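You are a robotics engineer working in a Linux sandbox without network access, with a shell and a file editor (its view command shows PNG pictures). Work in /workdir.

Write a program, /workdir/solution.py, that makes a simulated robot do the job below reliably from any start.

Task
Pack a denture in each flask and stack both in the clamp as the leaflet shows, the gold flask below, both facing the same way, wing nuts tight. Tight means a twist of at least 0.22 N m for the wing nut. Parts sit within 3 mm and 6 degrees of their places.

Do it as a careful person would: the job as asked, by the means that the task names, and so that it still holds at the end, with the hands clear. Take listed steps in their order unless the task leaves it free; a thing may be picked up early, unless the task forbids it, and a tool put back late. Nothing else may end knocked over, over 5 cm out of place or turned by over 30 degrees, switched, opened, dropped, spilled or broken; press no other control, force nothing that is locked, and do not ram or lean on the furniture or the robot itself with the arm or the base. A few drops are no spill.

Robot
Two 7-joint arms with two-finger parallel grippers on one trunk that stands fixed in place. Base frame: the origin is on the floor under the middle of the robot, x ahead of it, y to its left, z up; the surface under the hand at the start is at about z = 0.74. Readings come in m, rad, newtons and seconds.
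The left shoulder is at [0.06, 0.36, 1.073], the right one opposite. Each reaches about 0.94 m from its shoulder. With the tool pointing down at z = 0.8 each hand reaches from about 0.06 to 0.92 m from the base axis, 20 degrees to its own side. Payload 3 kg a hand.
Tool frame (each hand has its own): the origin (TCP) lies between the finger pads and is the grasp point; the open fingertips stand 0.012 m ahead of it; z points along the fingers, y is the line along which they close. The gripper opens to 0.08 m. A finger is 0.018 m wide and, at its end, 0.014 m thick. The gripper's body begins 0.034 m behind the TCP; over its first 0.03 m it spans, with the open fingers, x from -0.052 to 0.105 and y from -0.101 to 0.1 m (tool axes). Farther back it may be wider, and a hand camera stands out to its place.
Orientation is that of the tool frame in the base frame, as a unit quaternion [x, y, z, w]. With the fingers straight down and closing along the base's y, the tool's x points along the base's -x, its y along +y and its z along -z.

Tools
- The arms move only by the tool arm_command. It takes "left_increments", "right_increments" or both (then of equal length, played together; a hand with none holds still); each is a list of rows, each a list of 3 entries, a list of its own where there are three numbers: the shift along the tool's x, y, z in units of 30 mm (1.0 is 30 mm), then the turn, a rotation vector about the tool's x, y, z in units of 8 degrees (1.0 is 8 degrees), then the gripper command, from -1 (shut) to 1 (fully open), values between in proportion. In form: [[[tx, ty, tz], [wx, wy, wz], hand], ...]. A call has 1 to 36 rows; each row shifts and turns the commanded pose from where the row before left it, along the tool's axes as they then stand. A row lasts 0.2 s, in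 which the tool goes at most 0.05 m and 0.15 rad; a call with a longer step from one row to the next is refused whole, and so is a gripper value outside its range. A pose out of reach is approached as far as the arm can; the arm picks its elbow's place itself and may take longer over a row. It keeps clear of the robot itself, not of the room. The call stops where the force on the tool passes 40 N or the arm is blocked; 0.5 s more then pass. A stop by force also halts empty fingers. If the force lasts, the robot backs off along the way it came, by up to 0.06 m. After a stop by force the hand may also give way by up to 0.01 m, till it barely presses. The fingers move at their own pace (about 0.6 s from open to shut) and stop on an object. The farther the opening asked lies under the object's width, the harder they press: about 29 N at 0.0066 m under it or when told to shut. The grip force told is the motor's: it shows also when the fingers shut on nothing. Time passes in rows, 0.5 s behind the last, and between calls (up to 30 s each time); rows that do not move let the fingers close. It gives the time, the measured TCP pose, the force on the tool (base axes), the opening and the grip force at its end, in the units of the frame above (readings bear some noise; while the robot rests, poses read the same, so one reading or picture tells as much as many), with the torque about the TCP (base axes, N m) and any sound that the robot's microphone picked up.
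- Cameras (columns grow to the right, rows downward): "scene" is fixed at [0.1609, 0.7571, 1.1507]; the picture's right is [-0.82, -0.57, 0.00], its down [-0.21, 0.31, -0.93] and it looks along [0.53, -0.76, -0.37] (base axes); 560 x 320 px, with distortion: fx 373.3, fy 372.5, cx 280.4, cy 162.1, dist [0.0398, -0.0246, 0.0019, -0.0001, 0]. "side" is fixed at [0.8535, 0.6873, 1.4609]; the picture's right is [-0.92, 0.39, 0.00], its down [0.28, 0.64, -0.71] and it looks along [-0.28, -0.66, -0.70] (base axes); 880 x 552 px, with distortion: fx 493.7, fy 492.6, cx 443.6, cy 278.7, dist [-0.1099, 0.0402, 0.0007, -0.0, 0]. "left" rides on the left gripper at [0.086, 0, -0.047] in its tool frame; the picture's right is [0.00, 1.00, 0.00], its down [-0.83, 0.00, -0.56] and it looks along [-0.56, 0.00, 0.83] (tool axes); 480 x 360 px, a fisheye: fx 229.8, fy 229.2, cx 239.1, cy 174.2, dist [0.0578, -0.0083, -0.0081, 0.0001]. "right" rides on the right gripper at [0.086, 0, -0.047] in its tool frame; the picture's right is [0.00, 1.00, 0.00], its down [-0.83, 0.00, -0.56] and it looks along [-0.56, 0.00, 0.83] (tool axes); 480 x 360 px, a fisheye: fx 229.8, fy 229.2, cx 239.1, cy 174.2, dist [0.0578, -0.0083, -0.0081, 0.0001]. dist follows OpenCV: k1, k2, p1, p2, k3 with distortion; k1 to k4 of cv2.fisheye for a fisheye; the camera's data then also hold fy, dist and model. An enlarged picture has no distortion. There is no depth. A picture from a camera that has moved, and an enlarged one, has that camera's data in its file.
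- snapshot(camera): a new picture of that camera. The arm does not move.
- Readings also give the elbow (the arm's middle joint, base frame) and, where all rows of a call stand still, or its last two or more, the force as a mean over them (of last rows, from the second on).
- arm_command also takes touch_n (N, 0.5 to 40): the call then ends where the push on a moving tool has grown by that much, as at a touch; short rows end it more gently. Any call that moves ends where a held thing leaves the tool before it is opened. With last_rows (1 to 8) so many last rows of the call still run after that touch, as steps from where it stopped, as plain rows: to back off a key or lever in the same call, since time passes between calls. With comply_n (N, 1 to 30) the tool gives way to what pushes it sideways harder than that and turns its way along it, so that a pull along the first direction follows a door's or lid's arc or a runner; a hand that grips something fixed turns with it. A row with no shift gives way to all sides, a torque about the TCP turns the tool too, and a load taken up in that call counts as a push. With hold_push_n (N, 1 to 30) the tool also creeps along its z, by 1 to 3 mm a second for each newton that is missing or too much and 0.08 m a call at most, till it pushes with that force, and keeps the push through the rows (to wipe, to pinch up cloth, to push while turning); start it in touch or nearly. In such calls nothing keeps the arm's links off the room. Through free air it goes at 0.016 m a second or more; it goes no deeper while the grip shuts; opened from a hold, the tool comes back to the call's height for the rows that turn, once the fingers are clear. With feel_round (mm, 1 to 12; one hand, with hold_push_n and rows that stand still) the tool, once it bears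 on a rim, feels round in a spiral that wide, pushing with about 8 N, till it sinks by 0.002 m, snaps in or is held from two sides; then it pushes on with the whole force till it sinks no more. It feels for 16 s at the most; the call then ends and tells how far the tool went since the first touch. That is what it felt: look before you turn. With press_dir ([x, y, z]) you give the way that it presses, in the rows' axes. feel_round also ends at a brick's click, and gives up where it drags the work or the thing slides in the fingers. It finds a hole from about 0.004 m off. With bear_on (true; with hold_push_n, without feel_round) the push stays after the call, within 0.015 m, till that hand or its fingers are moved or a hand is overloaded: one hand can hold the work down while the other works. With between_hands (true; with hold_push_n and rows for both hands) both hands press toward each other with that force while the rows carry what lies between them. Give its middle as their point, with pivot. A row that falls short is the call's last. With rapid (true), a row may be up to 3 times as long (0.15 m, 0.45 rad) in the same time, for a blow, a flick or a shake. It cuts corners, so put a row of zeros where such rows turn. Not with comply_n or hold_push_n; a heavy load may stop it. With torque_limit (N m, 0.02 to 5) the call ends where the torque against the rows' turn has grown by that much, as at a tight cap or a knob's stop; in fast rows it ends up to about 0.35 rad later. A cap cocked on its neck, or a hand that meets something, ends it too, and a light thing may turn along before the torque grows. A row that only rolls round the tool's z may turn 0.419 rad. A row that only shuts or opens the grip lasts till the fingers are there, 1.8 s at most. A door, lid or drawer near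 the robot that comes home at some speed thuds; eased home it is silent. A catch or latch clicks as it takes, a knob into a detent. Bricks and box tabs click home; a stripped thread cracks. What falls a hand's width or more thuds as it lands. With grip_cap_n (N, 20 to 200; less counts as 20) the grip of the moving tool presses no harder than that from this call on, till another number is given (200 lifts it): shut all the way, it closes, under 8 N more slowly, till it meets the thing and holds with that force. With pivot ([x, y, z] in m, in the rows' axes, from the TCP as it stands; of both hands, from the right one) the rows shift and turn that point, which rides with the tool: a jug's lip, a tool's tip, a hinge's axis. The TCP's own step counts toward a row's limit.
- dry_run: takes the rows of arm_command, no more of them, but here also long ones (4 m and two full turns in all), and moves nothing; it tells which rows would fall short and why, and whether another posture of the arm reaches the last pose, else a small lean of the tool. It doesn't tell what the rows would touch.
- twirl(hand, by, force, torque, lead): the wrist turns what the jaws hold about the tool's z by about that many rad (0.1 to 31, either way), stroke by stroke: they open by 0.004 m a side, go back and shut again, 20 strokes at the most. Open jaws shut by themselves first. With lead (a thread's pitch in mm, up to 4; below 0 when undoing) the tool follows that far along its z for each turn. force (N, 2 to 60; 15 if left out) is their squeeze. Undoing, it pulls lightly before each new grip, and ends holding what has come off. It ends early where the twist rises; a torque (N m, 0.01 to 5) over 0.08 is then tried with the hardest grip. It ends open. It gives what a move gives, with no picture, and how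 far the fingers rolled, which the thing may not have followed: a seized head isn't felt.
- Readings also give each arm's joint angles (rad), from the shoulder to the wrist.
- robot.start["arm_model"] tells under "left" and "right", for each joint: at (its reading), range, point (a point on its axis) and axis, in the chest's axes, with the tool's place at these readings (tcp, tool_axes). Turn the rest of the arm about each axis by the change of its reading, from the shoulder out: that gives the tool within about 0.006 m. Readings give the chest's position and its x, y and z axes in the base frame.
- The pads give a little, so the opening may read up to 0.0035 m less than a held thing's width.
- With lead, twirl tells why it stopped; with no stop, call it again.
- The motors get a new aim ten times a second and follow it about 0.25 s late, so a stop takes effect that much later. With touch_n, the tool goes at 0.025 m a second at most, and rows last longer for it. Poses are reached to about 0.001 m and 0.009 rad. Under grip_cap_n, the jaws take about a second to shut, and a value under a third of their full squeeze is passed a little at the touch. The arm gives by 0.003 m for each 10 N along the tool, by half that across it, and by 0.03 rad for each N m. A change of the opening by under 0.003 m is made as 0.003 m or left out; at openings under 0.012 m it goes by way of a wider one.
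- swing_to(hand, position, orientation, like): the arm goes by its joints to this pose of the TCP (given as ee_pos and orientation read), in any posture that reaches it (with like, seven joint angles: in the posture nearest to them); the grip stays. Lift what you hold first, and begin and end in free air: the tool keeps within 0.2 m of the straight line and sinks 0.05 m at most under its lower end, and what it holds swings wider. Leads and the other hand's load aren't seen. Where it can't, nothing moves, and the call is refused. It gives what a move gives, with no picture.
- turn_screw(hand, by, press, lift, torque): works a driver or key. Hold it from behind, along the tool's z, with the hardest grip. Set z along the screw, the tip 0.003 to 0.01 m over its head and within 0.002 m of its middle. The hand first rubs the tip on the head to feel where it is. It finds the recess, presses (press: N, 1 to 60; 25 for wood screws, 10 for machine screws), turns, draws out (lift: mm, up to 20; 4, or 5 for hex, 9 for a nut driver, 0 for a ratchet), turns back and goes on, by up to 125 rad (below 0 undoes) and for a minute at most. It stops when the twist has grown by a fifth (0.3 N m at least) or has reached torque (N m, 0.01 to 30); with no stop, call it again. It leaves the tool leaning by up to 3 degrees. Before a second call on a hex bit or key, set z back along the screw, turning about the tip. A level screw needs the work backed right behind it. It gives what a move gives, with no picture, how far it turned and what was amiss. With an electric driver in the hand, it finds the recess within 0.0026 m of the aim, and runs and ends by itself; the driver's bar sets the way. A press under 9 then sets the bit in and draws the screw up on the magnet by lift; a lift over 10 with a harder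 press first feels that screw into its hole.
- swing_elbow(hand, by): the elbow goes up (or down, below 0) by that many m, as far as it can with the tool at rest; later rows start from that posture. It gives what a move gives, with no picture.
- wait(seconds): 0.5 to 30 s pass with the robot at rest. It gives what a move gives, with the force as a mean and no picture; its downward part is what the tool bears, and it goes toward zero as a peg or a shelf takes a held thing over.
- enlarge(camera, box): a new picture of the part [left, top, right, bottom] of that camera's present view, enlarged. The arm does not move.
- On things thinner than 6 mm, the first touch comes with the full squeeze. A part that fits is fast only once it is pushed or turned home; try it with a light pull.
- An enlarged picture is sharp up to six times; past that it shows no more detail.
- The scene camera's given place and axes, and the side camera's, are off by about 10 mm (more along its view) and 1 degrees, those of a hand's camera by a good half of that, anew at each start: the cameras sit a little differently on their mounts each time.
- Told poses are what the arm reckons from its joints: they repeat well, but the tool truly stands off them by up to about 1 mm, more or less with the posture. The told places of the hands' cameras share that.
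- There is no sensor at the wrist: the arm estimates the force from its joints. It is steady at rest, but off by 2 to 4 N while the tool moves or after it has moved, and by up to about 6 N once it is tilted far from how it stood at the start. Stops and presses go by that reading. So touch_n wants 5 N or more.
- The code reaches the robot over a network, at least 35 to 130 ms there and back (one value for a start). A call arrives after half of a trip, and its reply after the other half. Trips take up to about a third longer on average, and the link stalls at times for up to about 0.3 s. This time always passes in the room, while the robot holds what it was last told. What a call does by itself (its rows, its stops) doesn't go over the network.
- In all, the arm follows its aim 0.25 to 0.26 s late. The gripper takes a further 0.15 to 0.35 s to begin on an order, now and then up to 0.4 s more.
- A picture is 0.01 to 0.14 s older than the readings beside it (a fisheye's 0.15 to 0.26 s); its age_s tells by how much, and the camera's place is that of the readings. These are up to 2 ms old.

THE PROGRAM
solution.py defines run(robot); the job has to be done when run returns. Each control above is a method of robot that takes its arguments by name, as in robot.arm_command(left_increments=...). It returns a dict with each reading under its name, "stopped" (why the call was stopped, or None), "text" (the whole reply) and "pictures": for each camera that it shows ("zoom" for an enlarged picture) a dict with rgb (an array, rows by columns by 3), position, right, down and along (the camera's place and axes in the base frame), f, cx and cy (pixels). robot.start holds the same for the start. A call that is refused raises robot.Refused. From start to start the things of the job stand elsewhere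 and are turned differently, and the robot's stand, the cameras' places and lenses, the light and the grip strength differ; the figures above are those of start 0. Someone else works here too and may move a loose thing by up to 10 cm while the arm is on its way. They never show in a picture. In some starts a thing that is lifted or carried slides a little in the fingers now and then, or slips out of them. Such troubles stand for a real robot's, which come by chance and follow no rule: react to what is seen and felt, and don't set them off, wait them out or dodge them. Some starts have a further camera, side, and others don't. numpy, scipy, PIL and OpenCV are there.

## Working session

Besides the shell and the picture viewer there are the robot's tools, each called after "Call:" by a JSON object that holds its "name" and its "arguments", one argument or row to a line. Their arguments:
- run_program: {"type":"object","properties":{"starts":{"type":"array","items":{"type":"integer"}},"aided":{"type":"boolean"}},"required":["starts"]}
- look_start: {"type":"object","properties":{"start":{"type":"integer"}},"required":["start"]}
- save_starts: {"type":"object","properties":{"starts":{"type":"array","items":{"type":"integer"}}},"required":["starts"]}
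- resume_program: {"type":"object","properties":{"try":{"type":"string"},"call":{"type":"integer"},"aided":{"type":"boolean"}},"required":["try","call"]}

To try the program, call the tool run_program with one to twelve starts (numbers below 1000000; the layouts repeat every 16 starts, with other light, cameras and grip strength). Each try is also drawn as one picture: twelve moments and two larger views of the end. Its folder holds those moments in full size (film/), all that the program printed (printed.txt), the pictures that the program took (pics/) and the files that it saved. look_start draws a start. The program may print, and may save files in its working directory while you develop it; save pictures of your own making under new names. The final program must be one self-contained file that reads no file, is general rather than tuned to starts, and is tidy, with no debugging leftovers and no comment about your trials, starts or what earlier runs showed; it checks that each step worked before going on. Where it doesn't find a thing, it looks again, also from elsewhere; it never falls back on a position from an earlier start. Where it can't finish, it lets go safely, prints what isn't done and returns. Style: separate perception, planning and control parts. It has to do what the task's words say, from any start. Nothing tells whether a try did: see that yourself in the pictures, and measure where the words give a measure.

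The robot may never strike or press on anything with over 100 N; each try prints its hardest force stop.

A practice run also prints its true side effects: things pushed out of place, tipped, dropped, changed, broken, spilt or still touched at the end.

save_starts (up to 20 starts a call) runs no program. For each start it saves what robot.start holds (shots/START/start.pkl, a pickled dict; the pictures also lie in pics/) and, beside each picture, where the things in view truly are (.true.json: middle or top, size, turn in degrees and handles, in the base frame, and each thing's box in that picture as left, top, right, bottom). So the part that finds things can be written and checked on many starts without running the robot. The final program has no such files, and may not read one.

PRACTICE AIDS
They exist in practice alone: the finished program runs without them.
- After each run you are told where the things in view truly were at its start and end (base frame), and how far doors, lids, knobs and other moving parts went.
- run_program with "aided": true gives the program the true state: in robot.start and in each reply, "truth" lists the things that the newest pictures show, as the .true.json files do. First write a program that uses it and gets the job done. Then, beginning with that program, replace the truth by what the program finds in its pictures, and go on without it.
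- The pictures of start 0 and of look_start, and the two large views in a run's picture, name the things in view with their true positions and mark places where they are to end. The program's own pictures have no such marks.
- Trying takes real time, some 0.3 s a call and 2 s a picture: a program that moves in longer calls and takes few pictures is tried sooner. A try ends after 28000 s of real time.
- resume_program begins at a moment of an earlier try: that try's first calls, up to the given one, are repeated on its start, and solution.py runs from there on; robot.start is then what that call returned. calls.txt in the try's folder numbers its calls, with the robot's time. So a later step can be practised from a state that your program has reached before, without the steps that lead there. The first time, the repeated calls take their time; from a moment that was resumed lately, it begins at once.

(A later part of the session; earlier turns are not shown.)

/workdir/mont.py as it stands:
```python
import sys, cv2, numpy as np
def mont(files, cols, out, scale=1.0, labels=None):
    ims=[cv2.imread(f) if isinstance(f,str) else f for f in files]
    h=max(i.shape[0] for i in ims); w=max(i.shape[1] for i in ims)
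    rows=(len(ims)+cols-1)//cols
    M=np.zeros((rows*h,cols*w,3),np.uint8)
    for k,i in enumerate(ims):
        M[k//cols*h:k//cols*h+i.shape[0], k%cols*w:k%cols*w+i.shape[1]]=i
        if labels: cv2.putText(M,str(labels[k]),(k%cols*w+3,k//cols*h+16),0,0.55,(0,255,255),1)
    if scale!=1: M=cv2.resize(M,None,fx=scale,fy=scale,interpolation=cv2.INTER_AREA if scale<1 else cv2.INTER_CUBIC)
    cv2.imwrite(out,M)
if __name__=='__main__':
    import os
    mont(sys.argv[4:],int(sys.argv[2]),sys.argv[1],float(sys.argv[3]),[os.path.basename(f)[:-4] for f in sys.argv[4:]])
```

View /workdir/tmp/a.png

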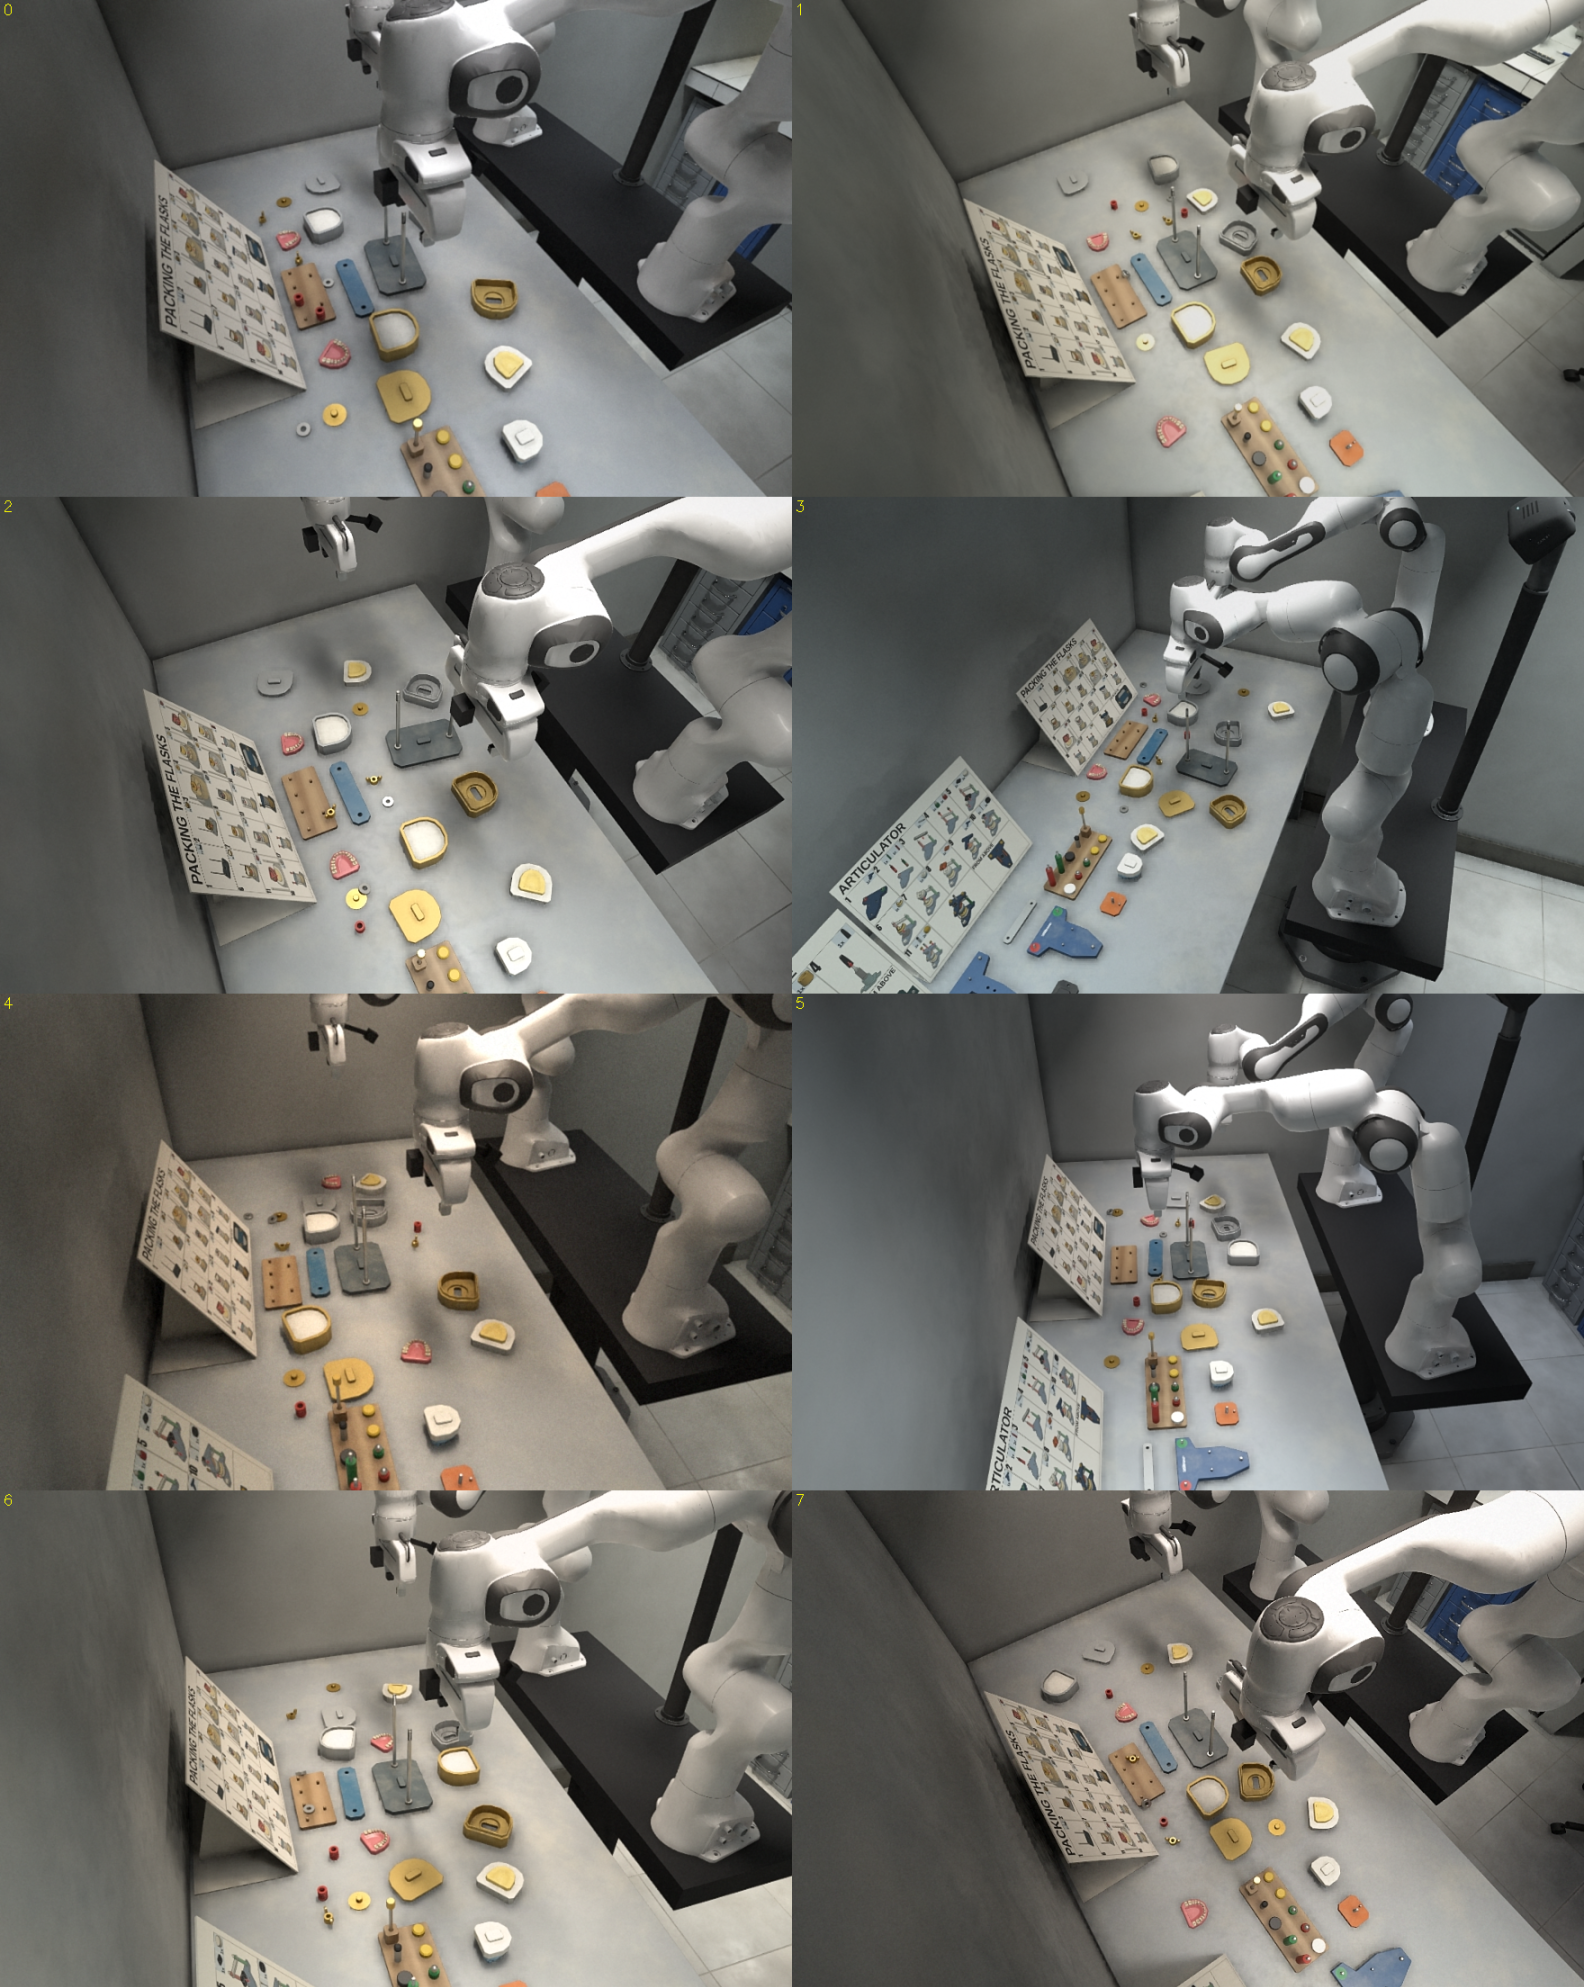

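View /workdir/tmp/b.png

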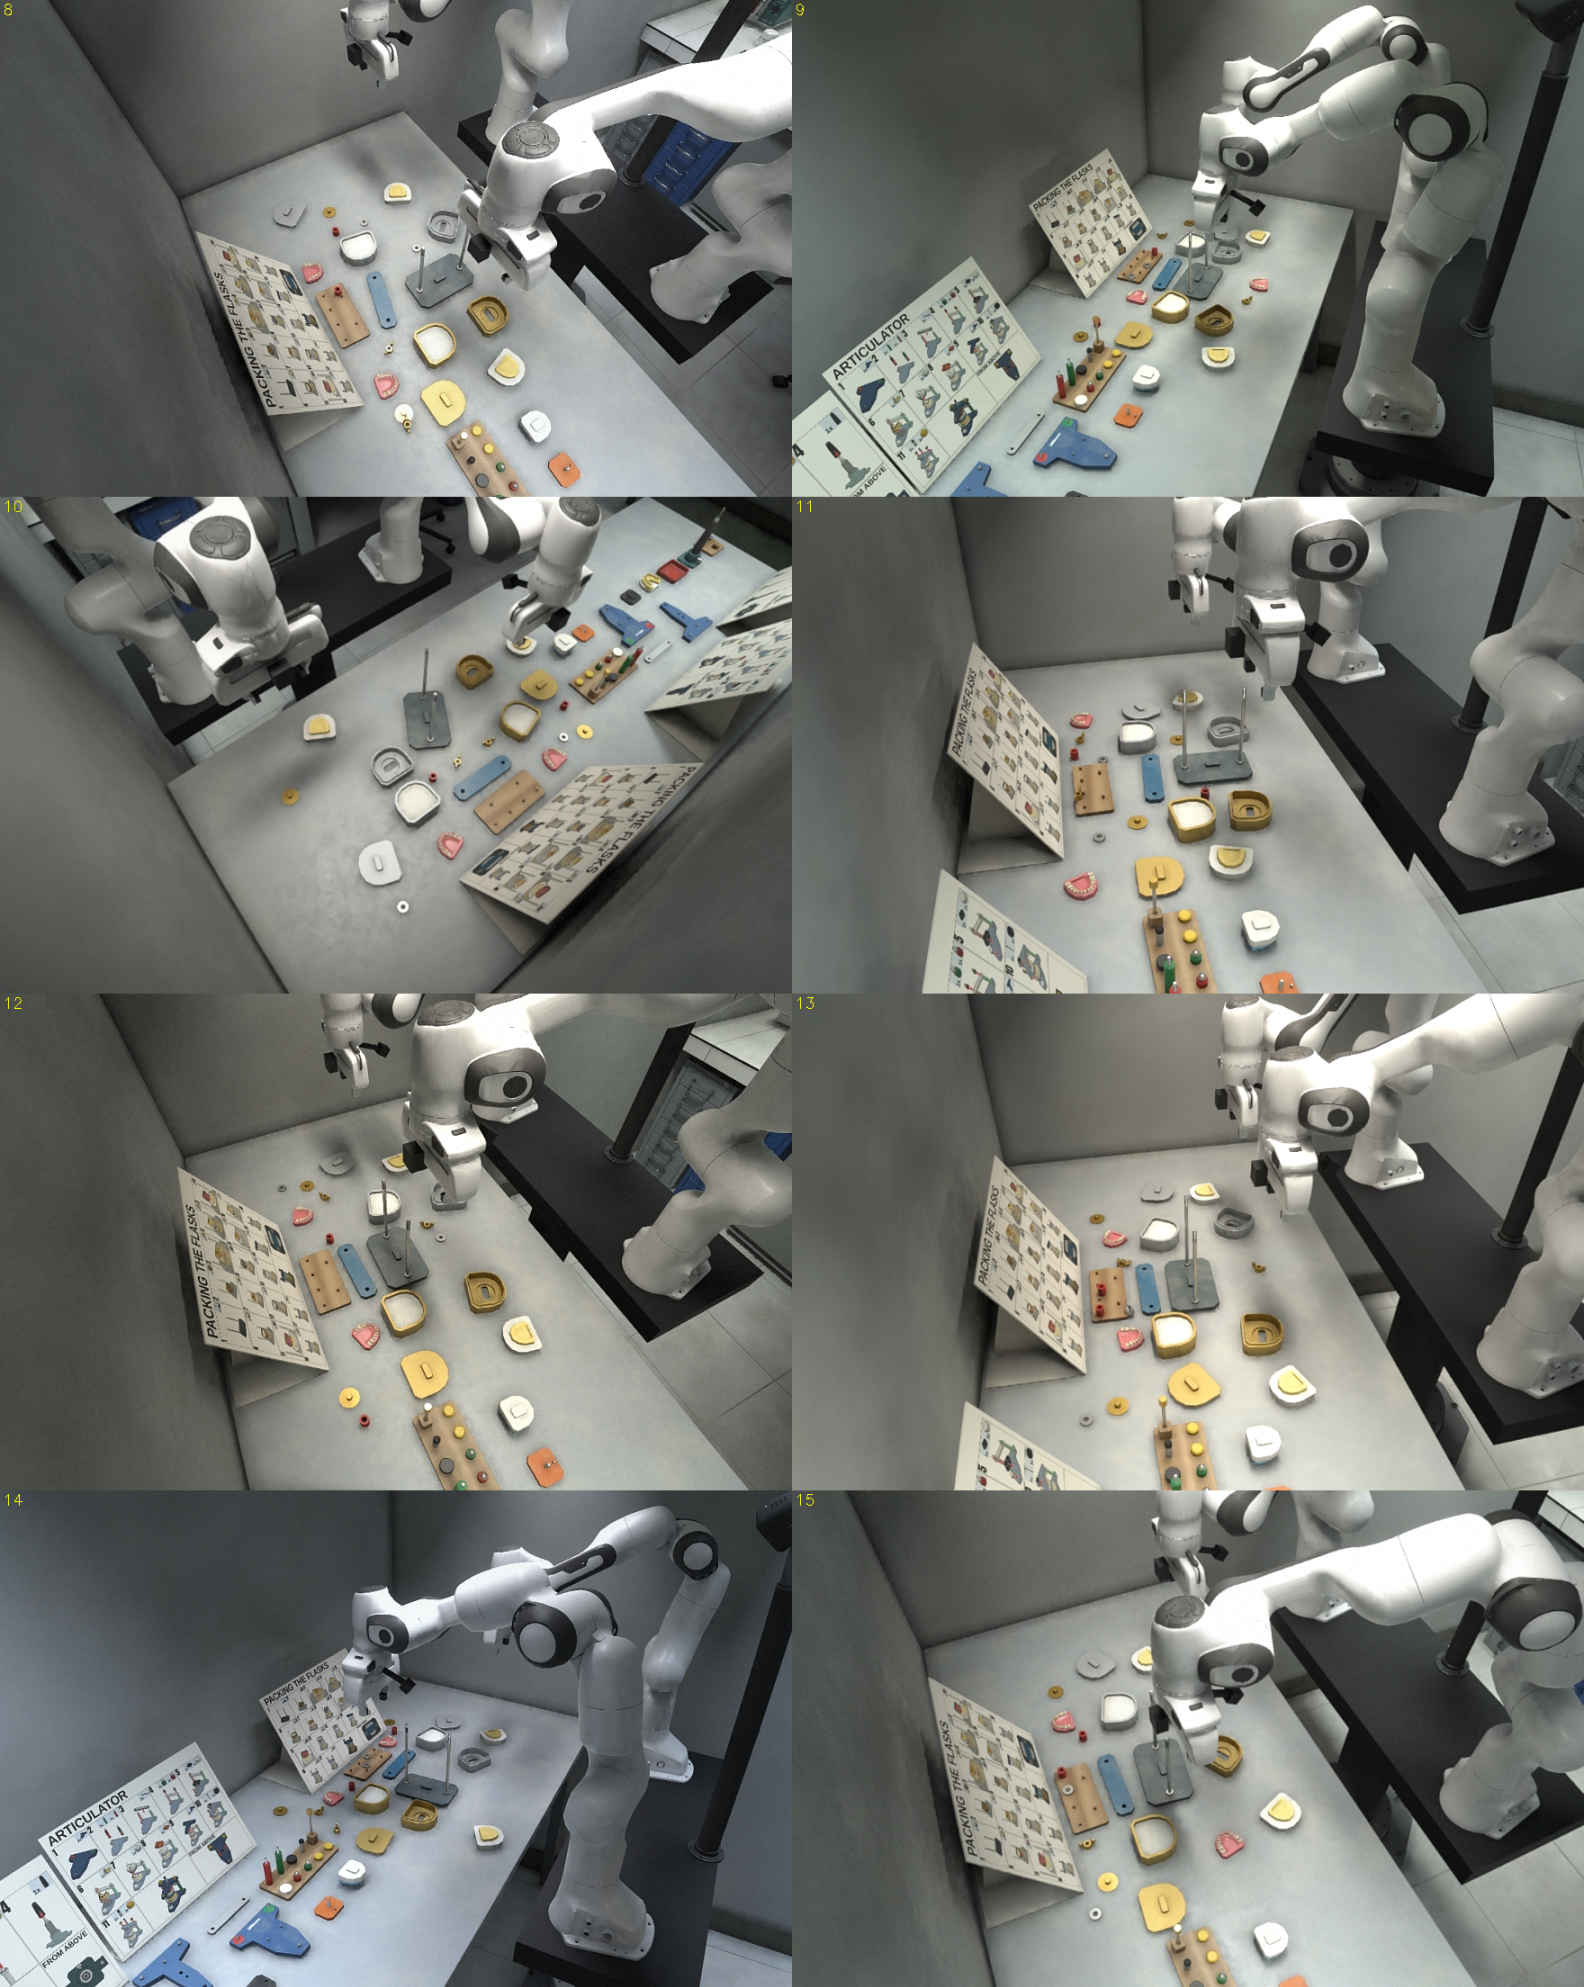

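```bash
ls /workdir
```

```text
mont.py
pics
shots
start0
tmp
```

```bash
cd /workdir; mkdir -p dev; cat > dev/basic.py <<'E'
import numpy as np, cv2, json, pickle, time
from scipy.spatial.transform import Rotation as Rot
def Rz(a): return Rot.from_rotvec([0,0,a]).as_matrix()
def Ry(a): return Rot.from_rotvec([0,a,0]).as_matrix()
def Rx(a): return Rot.from_rotvec([a,0,0]).as_matrix()
DOWN=np.diag([-1.,1,-1])
rad=np.radians
class Arm:
    def __init__(s,robot,side):
        s.r=robot; s.side=side; s.last=robot.start; s.grip=s.last[side+'_finger_gap']/0.04-1; s.sync()
    def sync(s):
        s.p=np.array(s.last[s.side+'_ee_pos']); s.R=Rot.from_quat(s.last[s.side+'_orientation']).as_matrix()
    def rows(s,p,R,step=0.045,turn=0.14):
        p=np.array(p,float); dv=Rot.from_matrix(s.R.T@R).as_rotvec()
        n=int(max(1,np.ceil(np.linalg.norm(p-s.p)/step),np.ceil(np.linalg.norm(dv)/turn)))
        out=[];Rc=s.R.copy()
        for i in range(n):
            out.append([(Rc.T@(p-s.p)/n/0.03).tolist(),(dv/n/rad(8)).tolist(),float(np.clip(s.grip,-1,1))])
            Rc=Rc@Rot.from_rotvec(dv/n).as_matrix()
        return out
    def go(s,p,R=None,step=0.045,turn=0.14,**kw):
        rows=s.rows(p,s.R if R is None else R,step,turn)
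        for i in range(0,len(rows),36):
            s.last=s.r.arm_command(**{s.side+'_increments':rows[i:i+36]},**kw)
            if s.last['stopped']: print('STOP',s.last['stopped']); break
        s.sync(); return s.last
    def jaw(s,w,**kw):
        s.grip=w/0.04-1
        s.last=s.r.arm_command(**{s.side+'_increments':[[[0,0,0],[0,0,0],s.grip]]},**kw); s.sync(); return s.last
E
cat dev/basic.py > solution.py; cat >> solution.py <<'E'
def run(robot):
    print([a for a in dir(robot) if not a.startswith('_')])
    L=Arm(robot,'left')
    t=time.time()
    r=L.go([0.78,0.08,1.06],Ry(rad(-20))@DOWN)
    print(time.time()-t, r['text'], r.keys(), r['pictures'].keys())
    print(r.get('truth'))
    t=time.time();r=robot.snapshot(camera='left');print(time.time()-t,r['text'],r.keys())
    for box in ([60,40,420,310],[90,60,250,180],[230,60,390,180],[90,160,250,280],[230,160,390,280]):
        t=time.time();r=robot.enlarge(camera='left',box=box)
        z=r['pictures']['zoom'];print(time.time()-t,r['text'],{k:(v if k!='rgb' else v.shape) for k,v in z.items()})
E
```

```text
(no output)
```

Call:
{"name": "run_program", "arguments": {
  "starts": [0],
  "aided": true
}}

```text
start 0: the program ran to its end; ended at 3 s after 7 calls; force stops 0; side effects: none; picture: runs/002_start0/film.png
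truly, at the start (base frame, m): flask clamp middle [0.586, 0.057, 0.843], turned 84.0 degrees; gold flask bottom middle [0.439, 0.233, 0.756], turned 153.0 degrees; knock-out disc middle [0.812, 0.337, 0.747], turned 4.0 degrees; plaster mould middle [0.502, 0.373, 0.754], turned 21.0 degrees; upper denture middle [0.774, 0.228, 0.748], turned -136.0 degrees; gold flask top middle [0.657, 0.233, 0.758], turned -95.0 degrees; gold flask lid middle [0.688, 0.35, 0.749], turned -92.0 degrees; silver flask bottom middle [0.442, -0.052, 0.756], turned -81.0 degrees; knock-out disc middle [0.76, -0.261, 0.747], turned -63.0 degrees; plaster mould middle [0.478, -0.219, 0.754], turned -45.0 degrees; upper denture middle [0.78, -0.113, 0.748], turned -83.0 degrees; silver flask top middle [0.689, -0.121, 0.758], turned -85.0 degrees; silver flask lid middle [0.649, -0.299, 0.749], turned 94.0 degrees; pressure bar middle [0.689, 0.084, 0.746], turned -91.0 degrees; red spring middle [0.775, 0.136, 0.761], turned -177.0 degrees; thick washer middle [0.735, 0.051, 0.743], turned -135.0 degrees
truly, at the end (base frame, m): flask clamp middle [0.586, 0.057, 0.843], turned 84.0 degrees; gold flask bottom middle [0.439, 0.233, 0.756], turned 153.0 degrees; knock-out disc middle [0.812, 0.337, 0.747], turned 4.0 degrees; plaster mould middle [0.502, 0.373, 0.754], turned 21.0 degrees; upper denture middle [0.774, 0.228, 0.748], turned -136.0 degrees; gold flask top middle [0.657, 0.233, 0.758], turned -95.0 degrees; gold flask lid middle [0.688, 0.35, 0.749], turned -92.0 degrees; silver flask bottom middle [0.442, -0.052, 0.756], turned -81.0 degrees; knock-out disc middle [0.76, -0.261, 0.747], turned -63.0 degrees; plaster mould middle [0.478, -0.219, 0.754], turned -45.0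 degrees; upper denture middle [0.78, -0.113, 0.748], turned -83.0 degrees; silver flask top middle [0.689, -0.121, 0.758], turned -85.0 degrees; silver flask lid middle [0.649, -0.299, 0.749], turned 94.0 degrees; pressure bar middle [0.689, 0.084, 0.746], turned -91.0 degrees; red spring middle [0.775, 0.136, 0.761], turned -177.0 degrees; thick washer middle [0.735, 0.051, 0.743], turned -135.0 degrees
4, 0.757]}, {'name': 'silver flask top', 'centre': [0.689, -0.121, 0.758], 'size': [0.092, 0.084, 0.036], 'yaw': -85.0, 'tilt': 0, 'foot_top_z': [0.74, 0.776]}, {'name': 'silver flask lid', 'centre': [0.649, -0.299, 0.749], 'size': [0.092, 0.084, 0.019], 'yaw': 94.0, 'tilt': 0, 'foot_top_z': [0.74, 0.759]}, {'name': 'pressure bar', 'centre': [0.689, 0.084, 0.746], 'size': [0.16, 0.04, 0.012], 'yaw': -91.0, 'tilt': 0, 'foot_top_z': [0.74, 0.752]}, {'name': 'red spring', 'centre': [0.775, 0.136, 0.761], 'size': [0.018, 0.017, 0.022], 'yaw': -177.0, 'tilt': 0, 'foot_top_z': [0.75, 0.772]}, {'name': 'thick washer', 'centre': [0.735, 0.051, 0.743], 'size': [0.024, 0.023, 0.007], 'yaw': -135.0, 'tilt': 0, 'foot_top_z': [0.74, 0.747]}]
0.5944201946258545 taken dict_keys(['stopped', 'text', 'taken', 'truth', 'pictures'])
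0.5532476902008057 0.95 times; it has an f, cx and cy of its own {'position': array([0.6848, 0.0812, 1.0755]), 'right': array([2.e-04, 1.e+00, 4.e-04]), 'down': array([ 5.864e-01, -5.000e-04,  8.101e-01]), 'along': array([ 8.101e-01,  1.000e-04, -5.864e-01]), 'f': 217.5, 'cx': 237.9, 'cy': 238.4, 'age_s': 0.23, 'rgb': (480, 480, 3)}
0.4281489849090576 2.44 times; it has an f, cx and cy of its own {'position': array([0.6848, 0.0812, 1.0755]), 'right': array([2.e-04, 1.e+00, 4.e-04]), 'down': array([ 5.864e-01, -5.000e-04,  8.101e-01]), 'along': array([ 8.101e-01,  1.000e-04, -5.864e-01]), 'f': 559.9, 'cx': 451.3, 'cy': 405.1, 'age_s': 0.247, 'rgb': (480, 480, 3)}
0.4188830852508545 2.42 times; it has an f, cx and cy of its own {'position': array([0.6849, 0.0812, 1.0755]), 'right': array([2.e-04, 1.e+00, 4.e-04]), 'down': array([ 5.864e-01, -5.000e-04,  8.101e-01]), 'along': array([ 8.101e-01,  1.000e-04, -5.864e-01]), 'f': 557.1, 'cx': 23.6, 'cy': 405.0, 'age_s': 0.23, 'rgb': (480, 480, 3)}
0.38341569900512695 2.47 times; it has an f, cx and cy of its own {'position': array([0.6848, 0.0811, 1.0755]), 'right': array([2.e-04, 1.e+00, 5.e-04]), 'down': array([ 5.864e-01, -5.000e-04,  8.101e-01]), 'along': array([ 8.101e-01,  1.000e-04, -5.864e-01]), 'f': 567.5, 'cx': 451.2, 'cy': 99.2, 'age_s': 0.246, 'rgb': (480, 480, 3)}
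0.3789043426513672 2.46 times; it has an f, cx and cy of its own {'position': array([0.6848, 0.0811, 1.0755]), 'right': array([2.e-04, 1.e+00, 5.e-04]), 'down': array([ 5.864e-01, -6.000e-04,  8.101e-01]), 'along': array([ 8.101e-01,  1.000e-04, -5.864e-01]), 'f': 564.5, 'cx': 23.6, 'cy': 99.5, 'age_s': 0.229, 'rgb': (480, 480, 3)}
```

```bash
cd /workdir; ls runs/002_start0 runs/002_start0/*/; head -c 1500 runs/002_start0/printed.txt; cat runs/002_start0/calls.txt | cut -c1-200; python3 -c "
from mont import *
import glob
fs=sorted(glob.glob('runs/002_start0/pics/*zoom.png'))
ims=[cv2.imread(f)[::-1,::-1] for f in fs]
mont([ims[4],ims[3],ims[2],ims[1]],2,'tmp/a.png',1.3)
"
```

```text
runs/002_start0:
calls.txt
film
film.png
pics
printed.txt
solution.py

runs/002_start0/film/:
00_0s.png
01_0s.png
02_0s.png
03_0s.png
04_0s.png
05_0s.png
06_3s.png
07_3s.png
08_3s.png
09_3s.png
10_3s.png
11_3s.png

runs/002_start0/pics/:
000_left.json
000_left.png
000_right.json
000_right.png
000_scene.json
000_scene.png
000_side.json
000_side.png
002_left.json
002_left.png
003_zoom.json
003_zoom.png
004_zoom.json
004_zoom.png
005_zoom.json
005_zoom.png
006_zoom.json
006_zoom.png
007_zoom.json
007_zoom.png
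['Refused', 'start']
1.112654685974121 time: 2.3
left_ee_pos: [0.7799, 0.0808, 1.0603]
left_orientation: [0.0, 0.985, 0.001, 0.172]
left_force: [0.2, 1.4, 1.6]
left_ft_torque: [-0.34, 0.22, -0.13]
left_finger_gap: 0.08
left_grip_force: 0.1
left_joint angles: [0.323, 0.56, 0.091, 1.398, -0.234, 0.876, 0.515]
left_elbow: [0.283, 0.2779, 1.297]
right_ee_pos: [0.5176, -0.2217, 1.0534]
right_orientation: [0.0, 1.0, 0.0, 0.0]
right_force: [1.5, -0.4, -1.6]
right_ft_torque: [0.09, 0.26, -0.17]
right_finger_gap: 0.08
right_grip_force: 0.2
right_joint angles: [0.199, -0.188, 0.091, 2.33, 0.021, 0.998, 0.278]
right_elbow: [0.0799, -0.3481, 1.3989]
left joints allow a turn about the tool's z of: [4.363, -1.745]
chest position: [0.0, 0.0, 1.0731]
chest axes: [[1.0, 0.0, 0.0], [0.0, 1.0, 0.0], [0.0, 0.0, 1.0]] dict_keys(['stopped', 'text', 'time', 'left_ee_pos', 'left_orientation', 'left_force', 'left_ft_torque', 'left_finger_gap', 'left_grip_force', 'left_joint angles', 'left_elbow', 'right_ee_pos', 'right_orientation', 'right_force', 'right_ft_torque', 'right_finger_gap', 'right_grip_force', 'right_joint angles', 'right_elbow', "left joints allow a turn about the tool's z of", 'chest position', 'chest axes', 'truth', 'pictures']) dict_keys([])
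[{'name': 'flask clamp', 'centre': [0.586, 0.057, 0.843], 'size': [0.164, 0.104, 0.206], 'yaw': 84.0, 'tilt': 0, 'foot_top_z': [0.74, 0.945]}, {'name': 'gold flask bottom', 'centre': [0.439, 0.233, 0.756], 'size': [0.092, 0.084, 0.033], 'yaw': 1531 2.3 s arm_command
2 2.4 s snapshot
3 2.4 s enlarge
4 2.5 s enlarge
5 2.5 s enlarge
6 2.6 s enlarge
7 2.6 s enlarge
```

View /workdir/tmp/a.png

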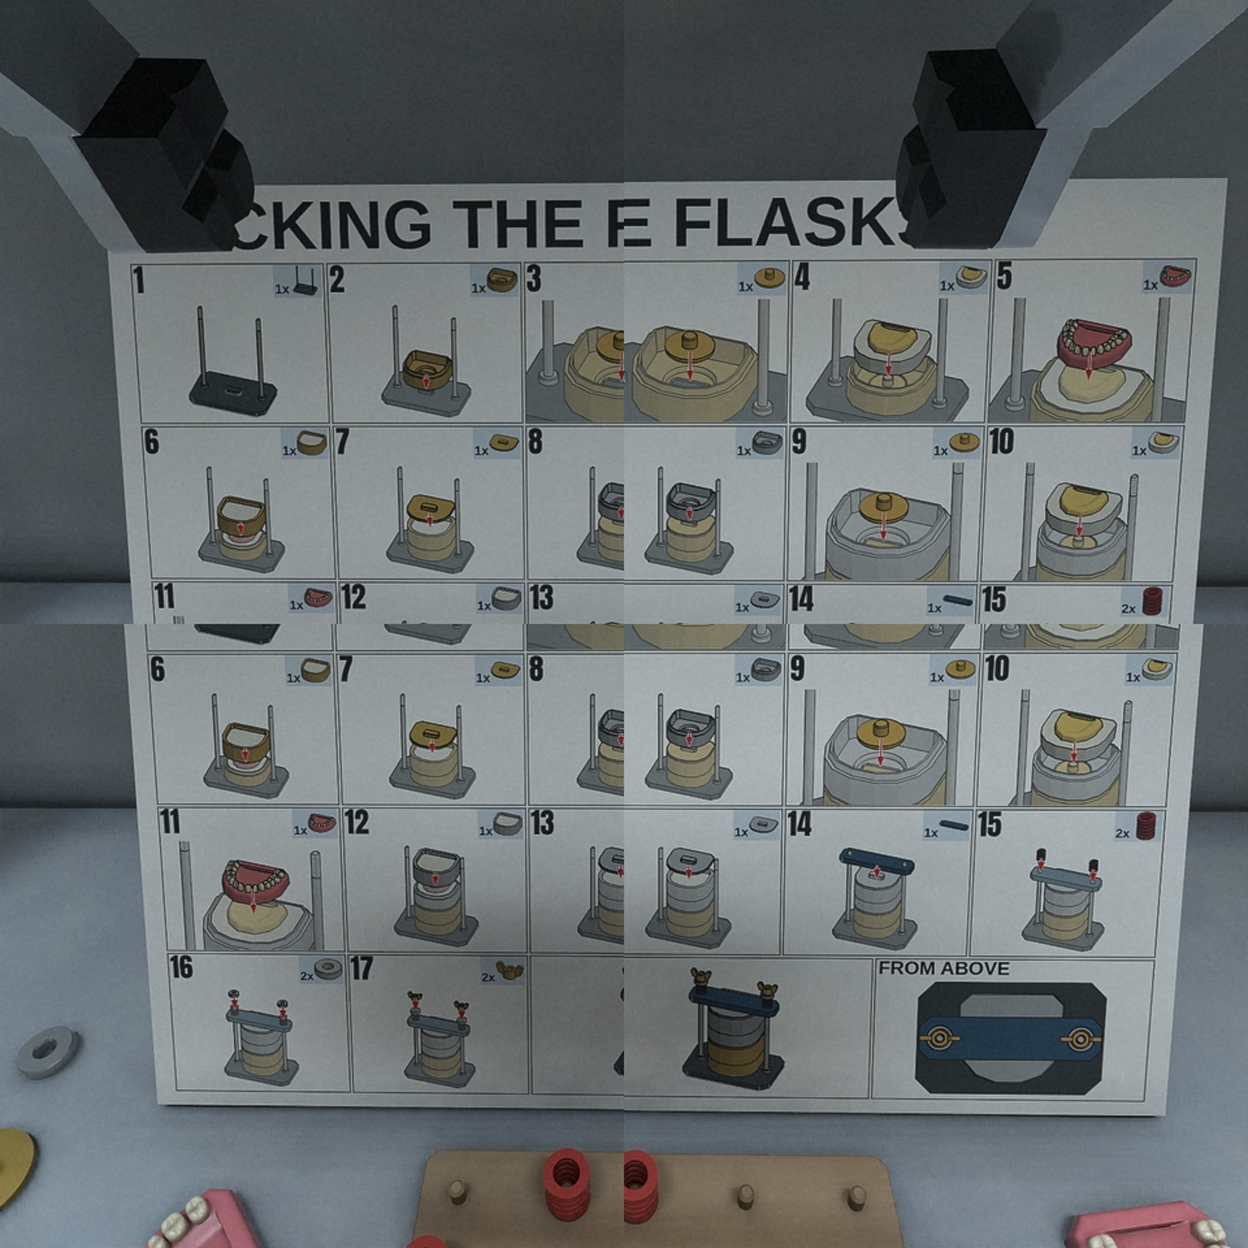

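```bash
cd /workdir; cat >> dev/basic.py <<'E'
CAM=np.array([0.086,0,-0.047])
def fish(pic,P):
    d=np.atleast_2d(P)-pic['position']
    x,y,z=d@pic['right'],d@pic['down'],d@pic['along']
    r=np.hypot(x,y); th=np.arctan2(r,z); k=pic['dist']
    td=th*(1+k[0]*th**2+k[1]*th**4+k[2]*th**6+k[3]*th**8)
    return np.stack([pic['f']*td*x/r+pic['cx'],pic['fy']*td*y/r+pic['cy']],1)
def zoom_at(robot,side,pic,P,radius):
    u=fish(pic,P)[0]; h=max(radius/np.linalg.norm(np.array(P)-pic['position'])*pic['f'],30)
    return robot.enlarge(camera=side,box=[float(u[0]-h),float(u[1]-h),float(u[0]+h),float(u[1]+h)])
E
cat dev/basic.py > solution.py; cat >> solution.py <<'E'
def run(robot):
    L=Arm(robot,'left')
    T={}
    for t in robot.start['truth']: T.setdefault(t['name'],t)
    r=L.go([0.80,0.08,1.0],Ry(rad(-20))@DOWN)
    r=L.go([0.84,0.08,0.97],Ry(rad(-20))@DOWN)
    robot.snapshot(camera='left')
    for j in range(4):
        for i in range(5):
            robot.enlarge(camera='left',box=[400-75*i-50,290-65*j-50,400-75*i+50,290-65*j+50])
    r=L.go([0.75,0.2,1.03],DOWN)
    for n in ['upper denture','knock-out disc','gold flask lid','gold flask top','plaster mould','gold flask bottom']:
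        c=np.array(T[n]['centre'])
        for dx,z in((0.06,0.92),(-0.06,0.86)):
            L.go([c[0]+dx,max(c[1],0.26),z],DOWN)
            pic=robot.snapshot(camera='left')['pictures']['left']
            print(n,zoom_at(robot,'left',pic,c,T[n]['size'][0]*0.62)['text'])
E
```

```text
(no output)
```

Call:
{"name": "run_program", "arguments": {
  "starts": [0],
  "aided": true
}}

```text
start 0: the program ran to its end; ended at 24 s after 60 calls; force stops 0; side effects: none; picture: runs/003_start0/film.png
truly, at the start (base frame, m): flask clamp middle [0.586, 0.057, 0.843], turned 84.0 degrees; gold flask bottom middle [0.439, 0.233, 0.756], turned 153.0 degrees; knock-out disc middle [0.812, 0.337, 0.747], turned 4.0 degrees; plaster mould middle [0.502, 0.373, 0.754], turned 21.0 degrees; upper denture middle [0.774, 0.228, 0.748], turned -136.0 degrees; gold flask top middle [0.657, 0.233, 0.758], turned -95.0 degrees; gold flask lid middle [0.688, 0.35, 0.749], turned -92.0 degrees; silver flask bottom middle [0.442, -0.052, 0.756], turned -81.0 degrees; knock-out disc middle [0.76, -0.261, 0.747], turned -63.0 degrees; plaster mould middle [0.478, -0.219, 0.754], turned -45.0 degrees; upper denture middle [0.78, -0.113, 0.748], turned -83.0 degrees; silver flask top middle [0.689, -0.121, 0.758], turned -85.0 degrees; silver flask lid middle [0.649, -0.299, 0.749], turned 94.0 degrees; pressure bar middle [0.689, 0.084, 0.746], turned -91.0 degrees; red spring middle [0.775, 0.136, 0.761], turned -177.0 degrees; thick washer middle [0.735, 0.051, 0.743], turned -135.0 degrees
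truly, at the end (base frame, m): flask clamp middle [0.586, 0.057, 0.843], turned 84.0 degrees; gold flask bottom middle [0.439, 0.233, 0.756], turned 153.0 degrees; knock-out disc middle [0.812, 0.337, 0.747], turned 4.0 degrees; plaster mould middle [0.502, 0.373, 0.754], turned 21.0 degrees; upper denture middle [0.774, 0.228, 0.748], turned -136.0 degrees; gold flask top middle [0.657, 0.233, 0.758], turned -95.0 degrees; gold flask lid middle [0.688, 0.35, 0.749], turned -92.0 degrees; silver flask bottom middle [0.442, -0.052, 0.756], turned -81.0 degrees; knock-out disc middle [0.76, -0.261, 0.747], turned -63.0 degrees; plaster mould middle [0.478, -0.219, 0.754], turned -45.0 degrees; upper denture middle [0.78, -0.113, 0.748], turned -83.0 degrees; silver flask top middle [0.689, -0.121, 0.758], turned -85.0 degrees; silver flask lid middle [0.649, -0.299, 0.749], turned 94.0 degrees; pressure bar middle [0.689, 0.084, 0.746], turned -91.0 degrees; red spring middle [0.775, 0.136, 0.761], turned -177.0 degrees; thick washer middle [0.735, 0.051, 0.743], turned -135.0 degrees
upper denture 4.89 times; it has an f, cx and cy of its own
upper denture 5.94 times; it has an f, cx and cy of its own
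knock-out disc 6.50 times; it has an f, cx and cy of its own
knock-out disc 7.78 times; it has an f, cx and cy of its own
gold flask lid 3.03 times; it has an f, cx and cy of its own
gold flask lid 3.66 times; it has an f, cx and cy of its own
gold flask top 2.84 times; it has an f, cx and cy of its own
gold flask top 3.46 times; it has an f, cx and cy of its own
plaster mould 3.54 times; it has an f, cx and cy of its own
plaster mould 4.30 times; it has an f, cx and cy of its own
gold flask bottom 2.85 times; it has an f, cx and cy of its own
gold flask bottom 3.51 times; it has an f, cx and cy of its own
```

```bash
cd /workdir; python3 -c "
from mont import *
import glob
fs=sorted(glob.glob('runs/003_start0/pics/*zoom.png'))
ims=[cv2.convertScaleAbs(cv2.imread(f)[::-1,::-1],alpha=1.4) for f in fs]
mont(ims[:20],5,'tmp/a.png',0.7)
mont(ims[20:],4,'tmp/b.png',0.95)
"
```

```text
(no output)
```

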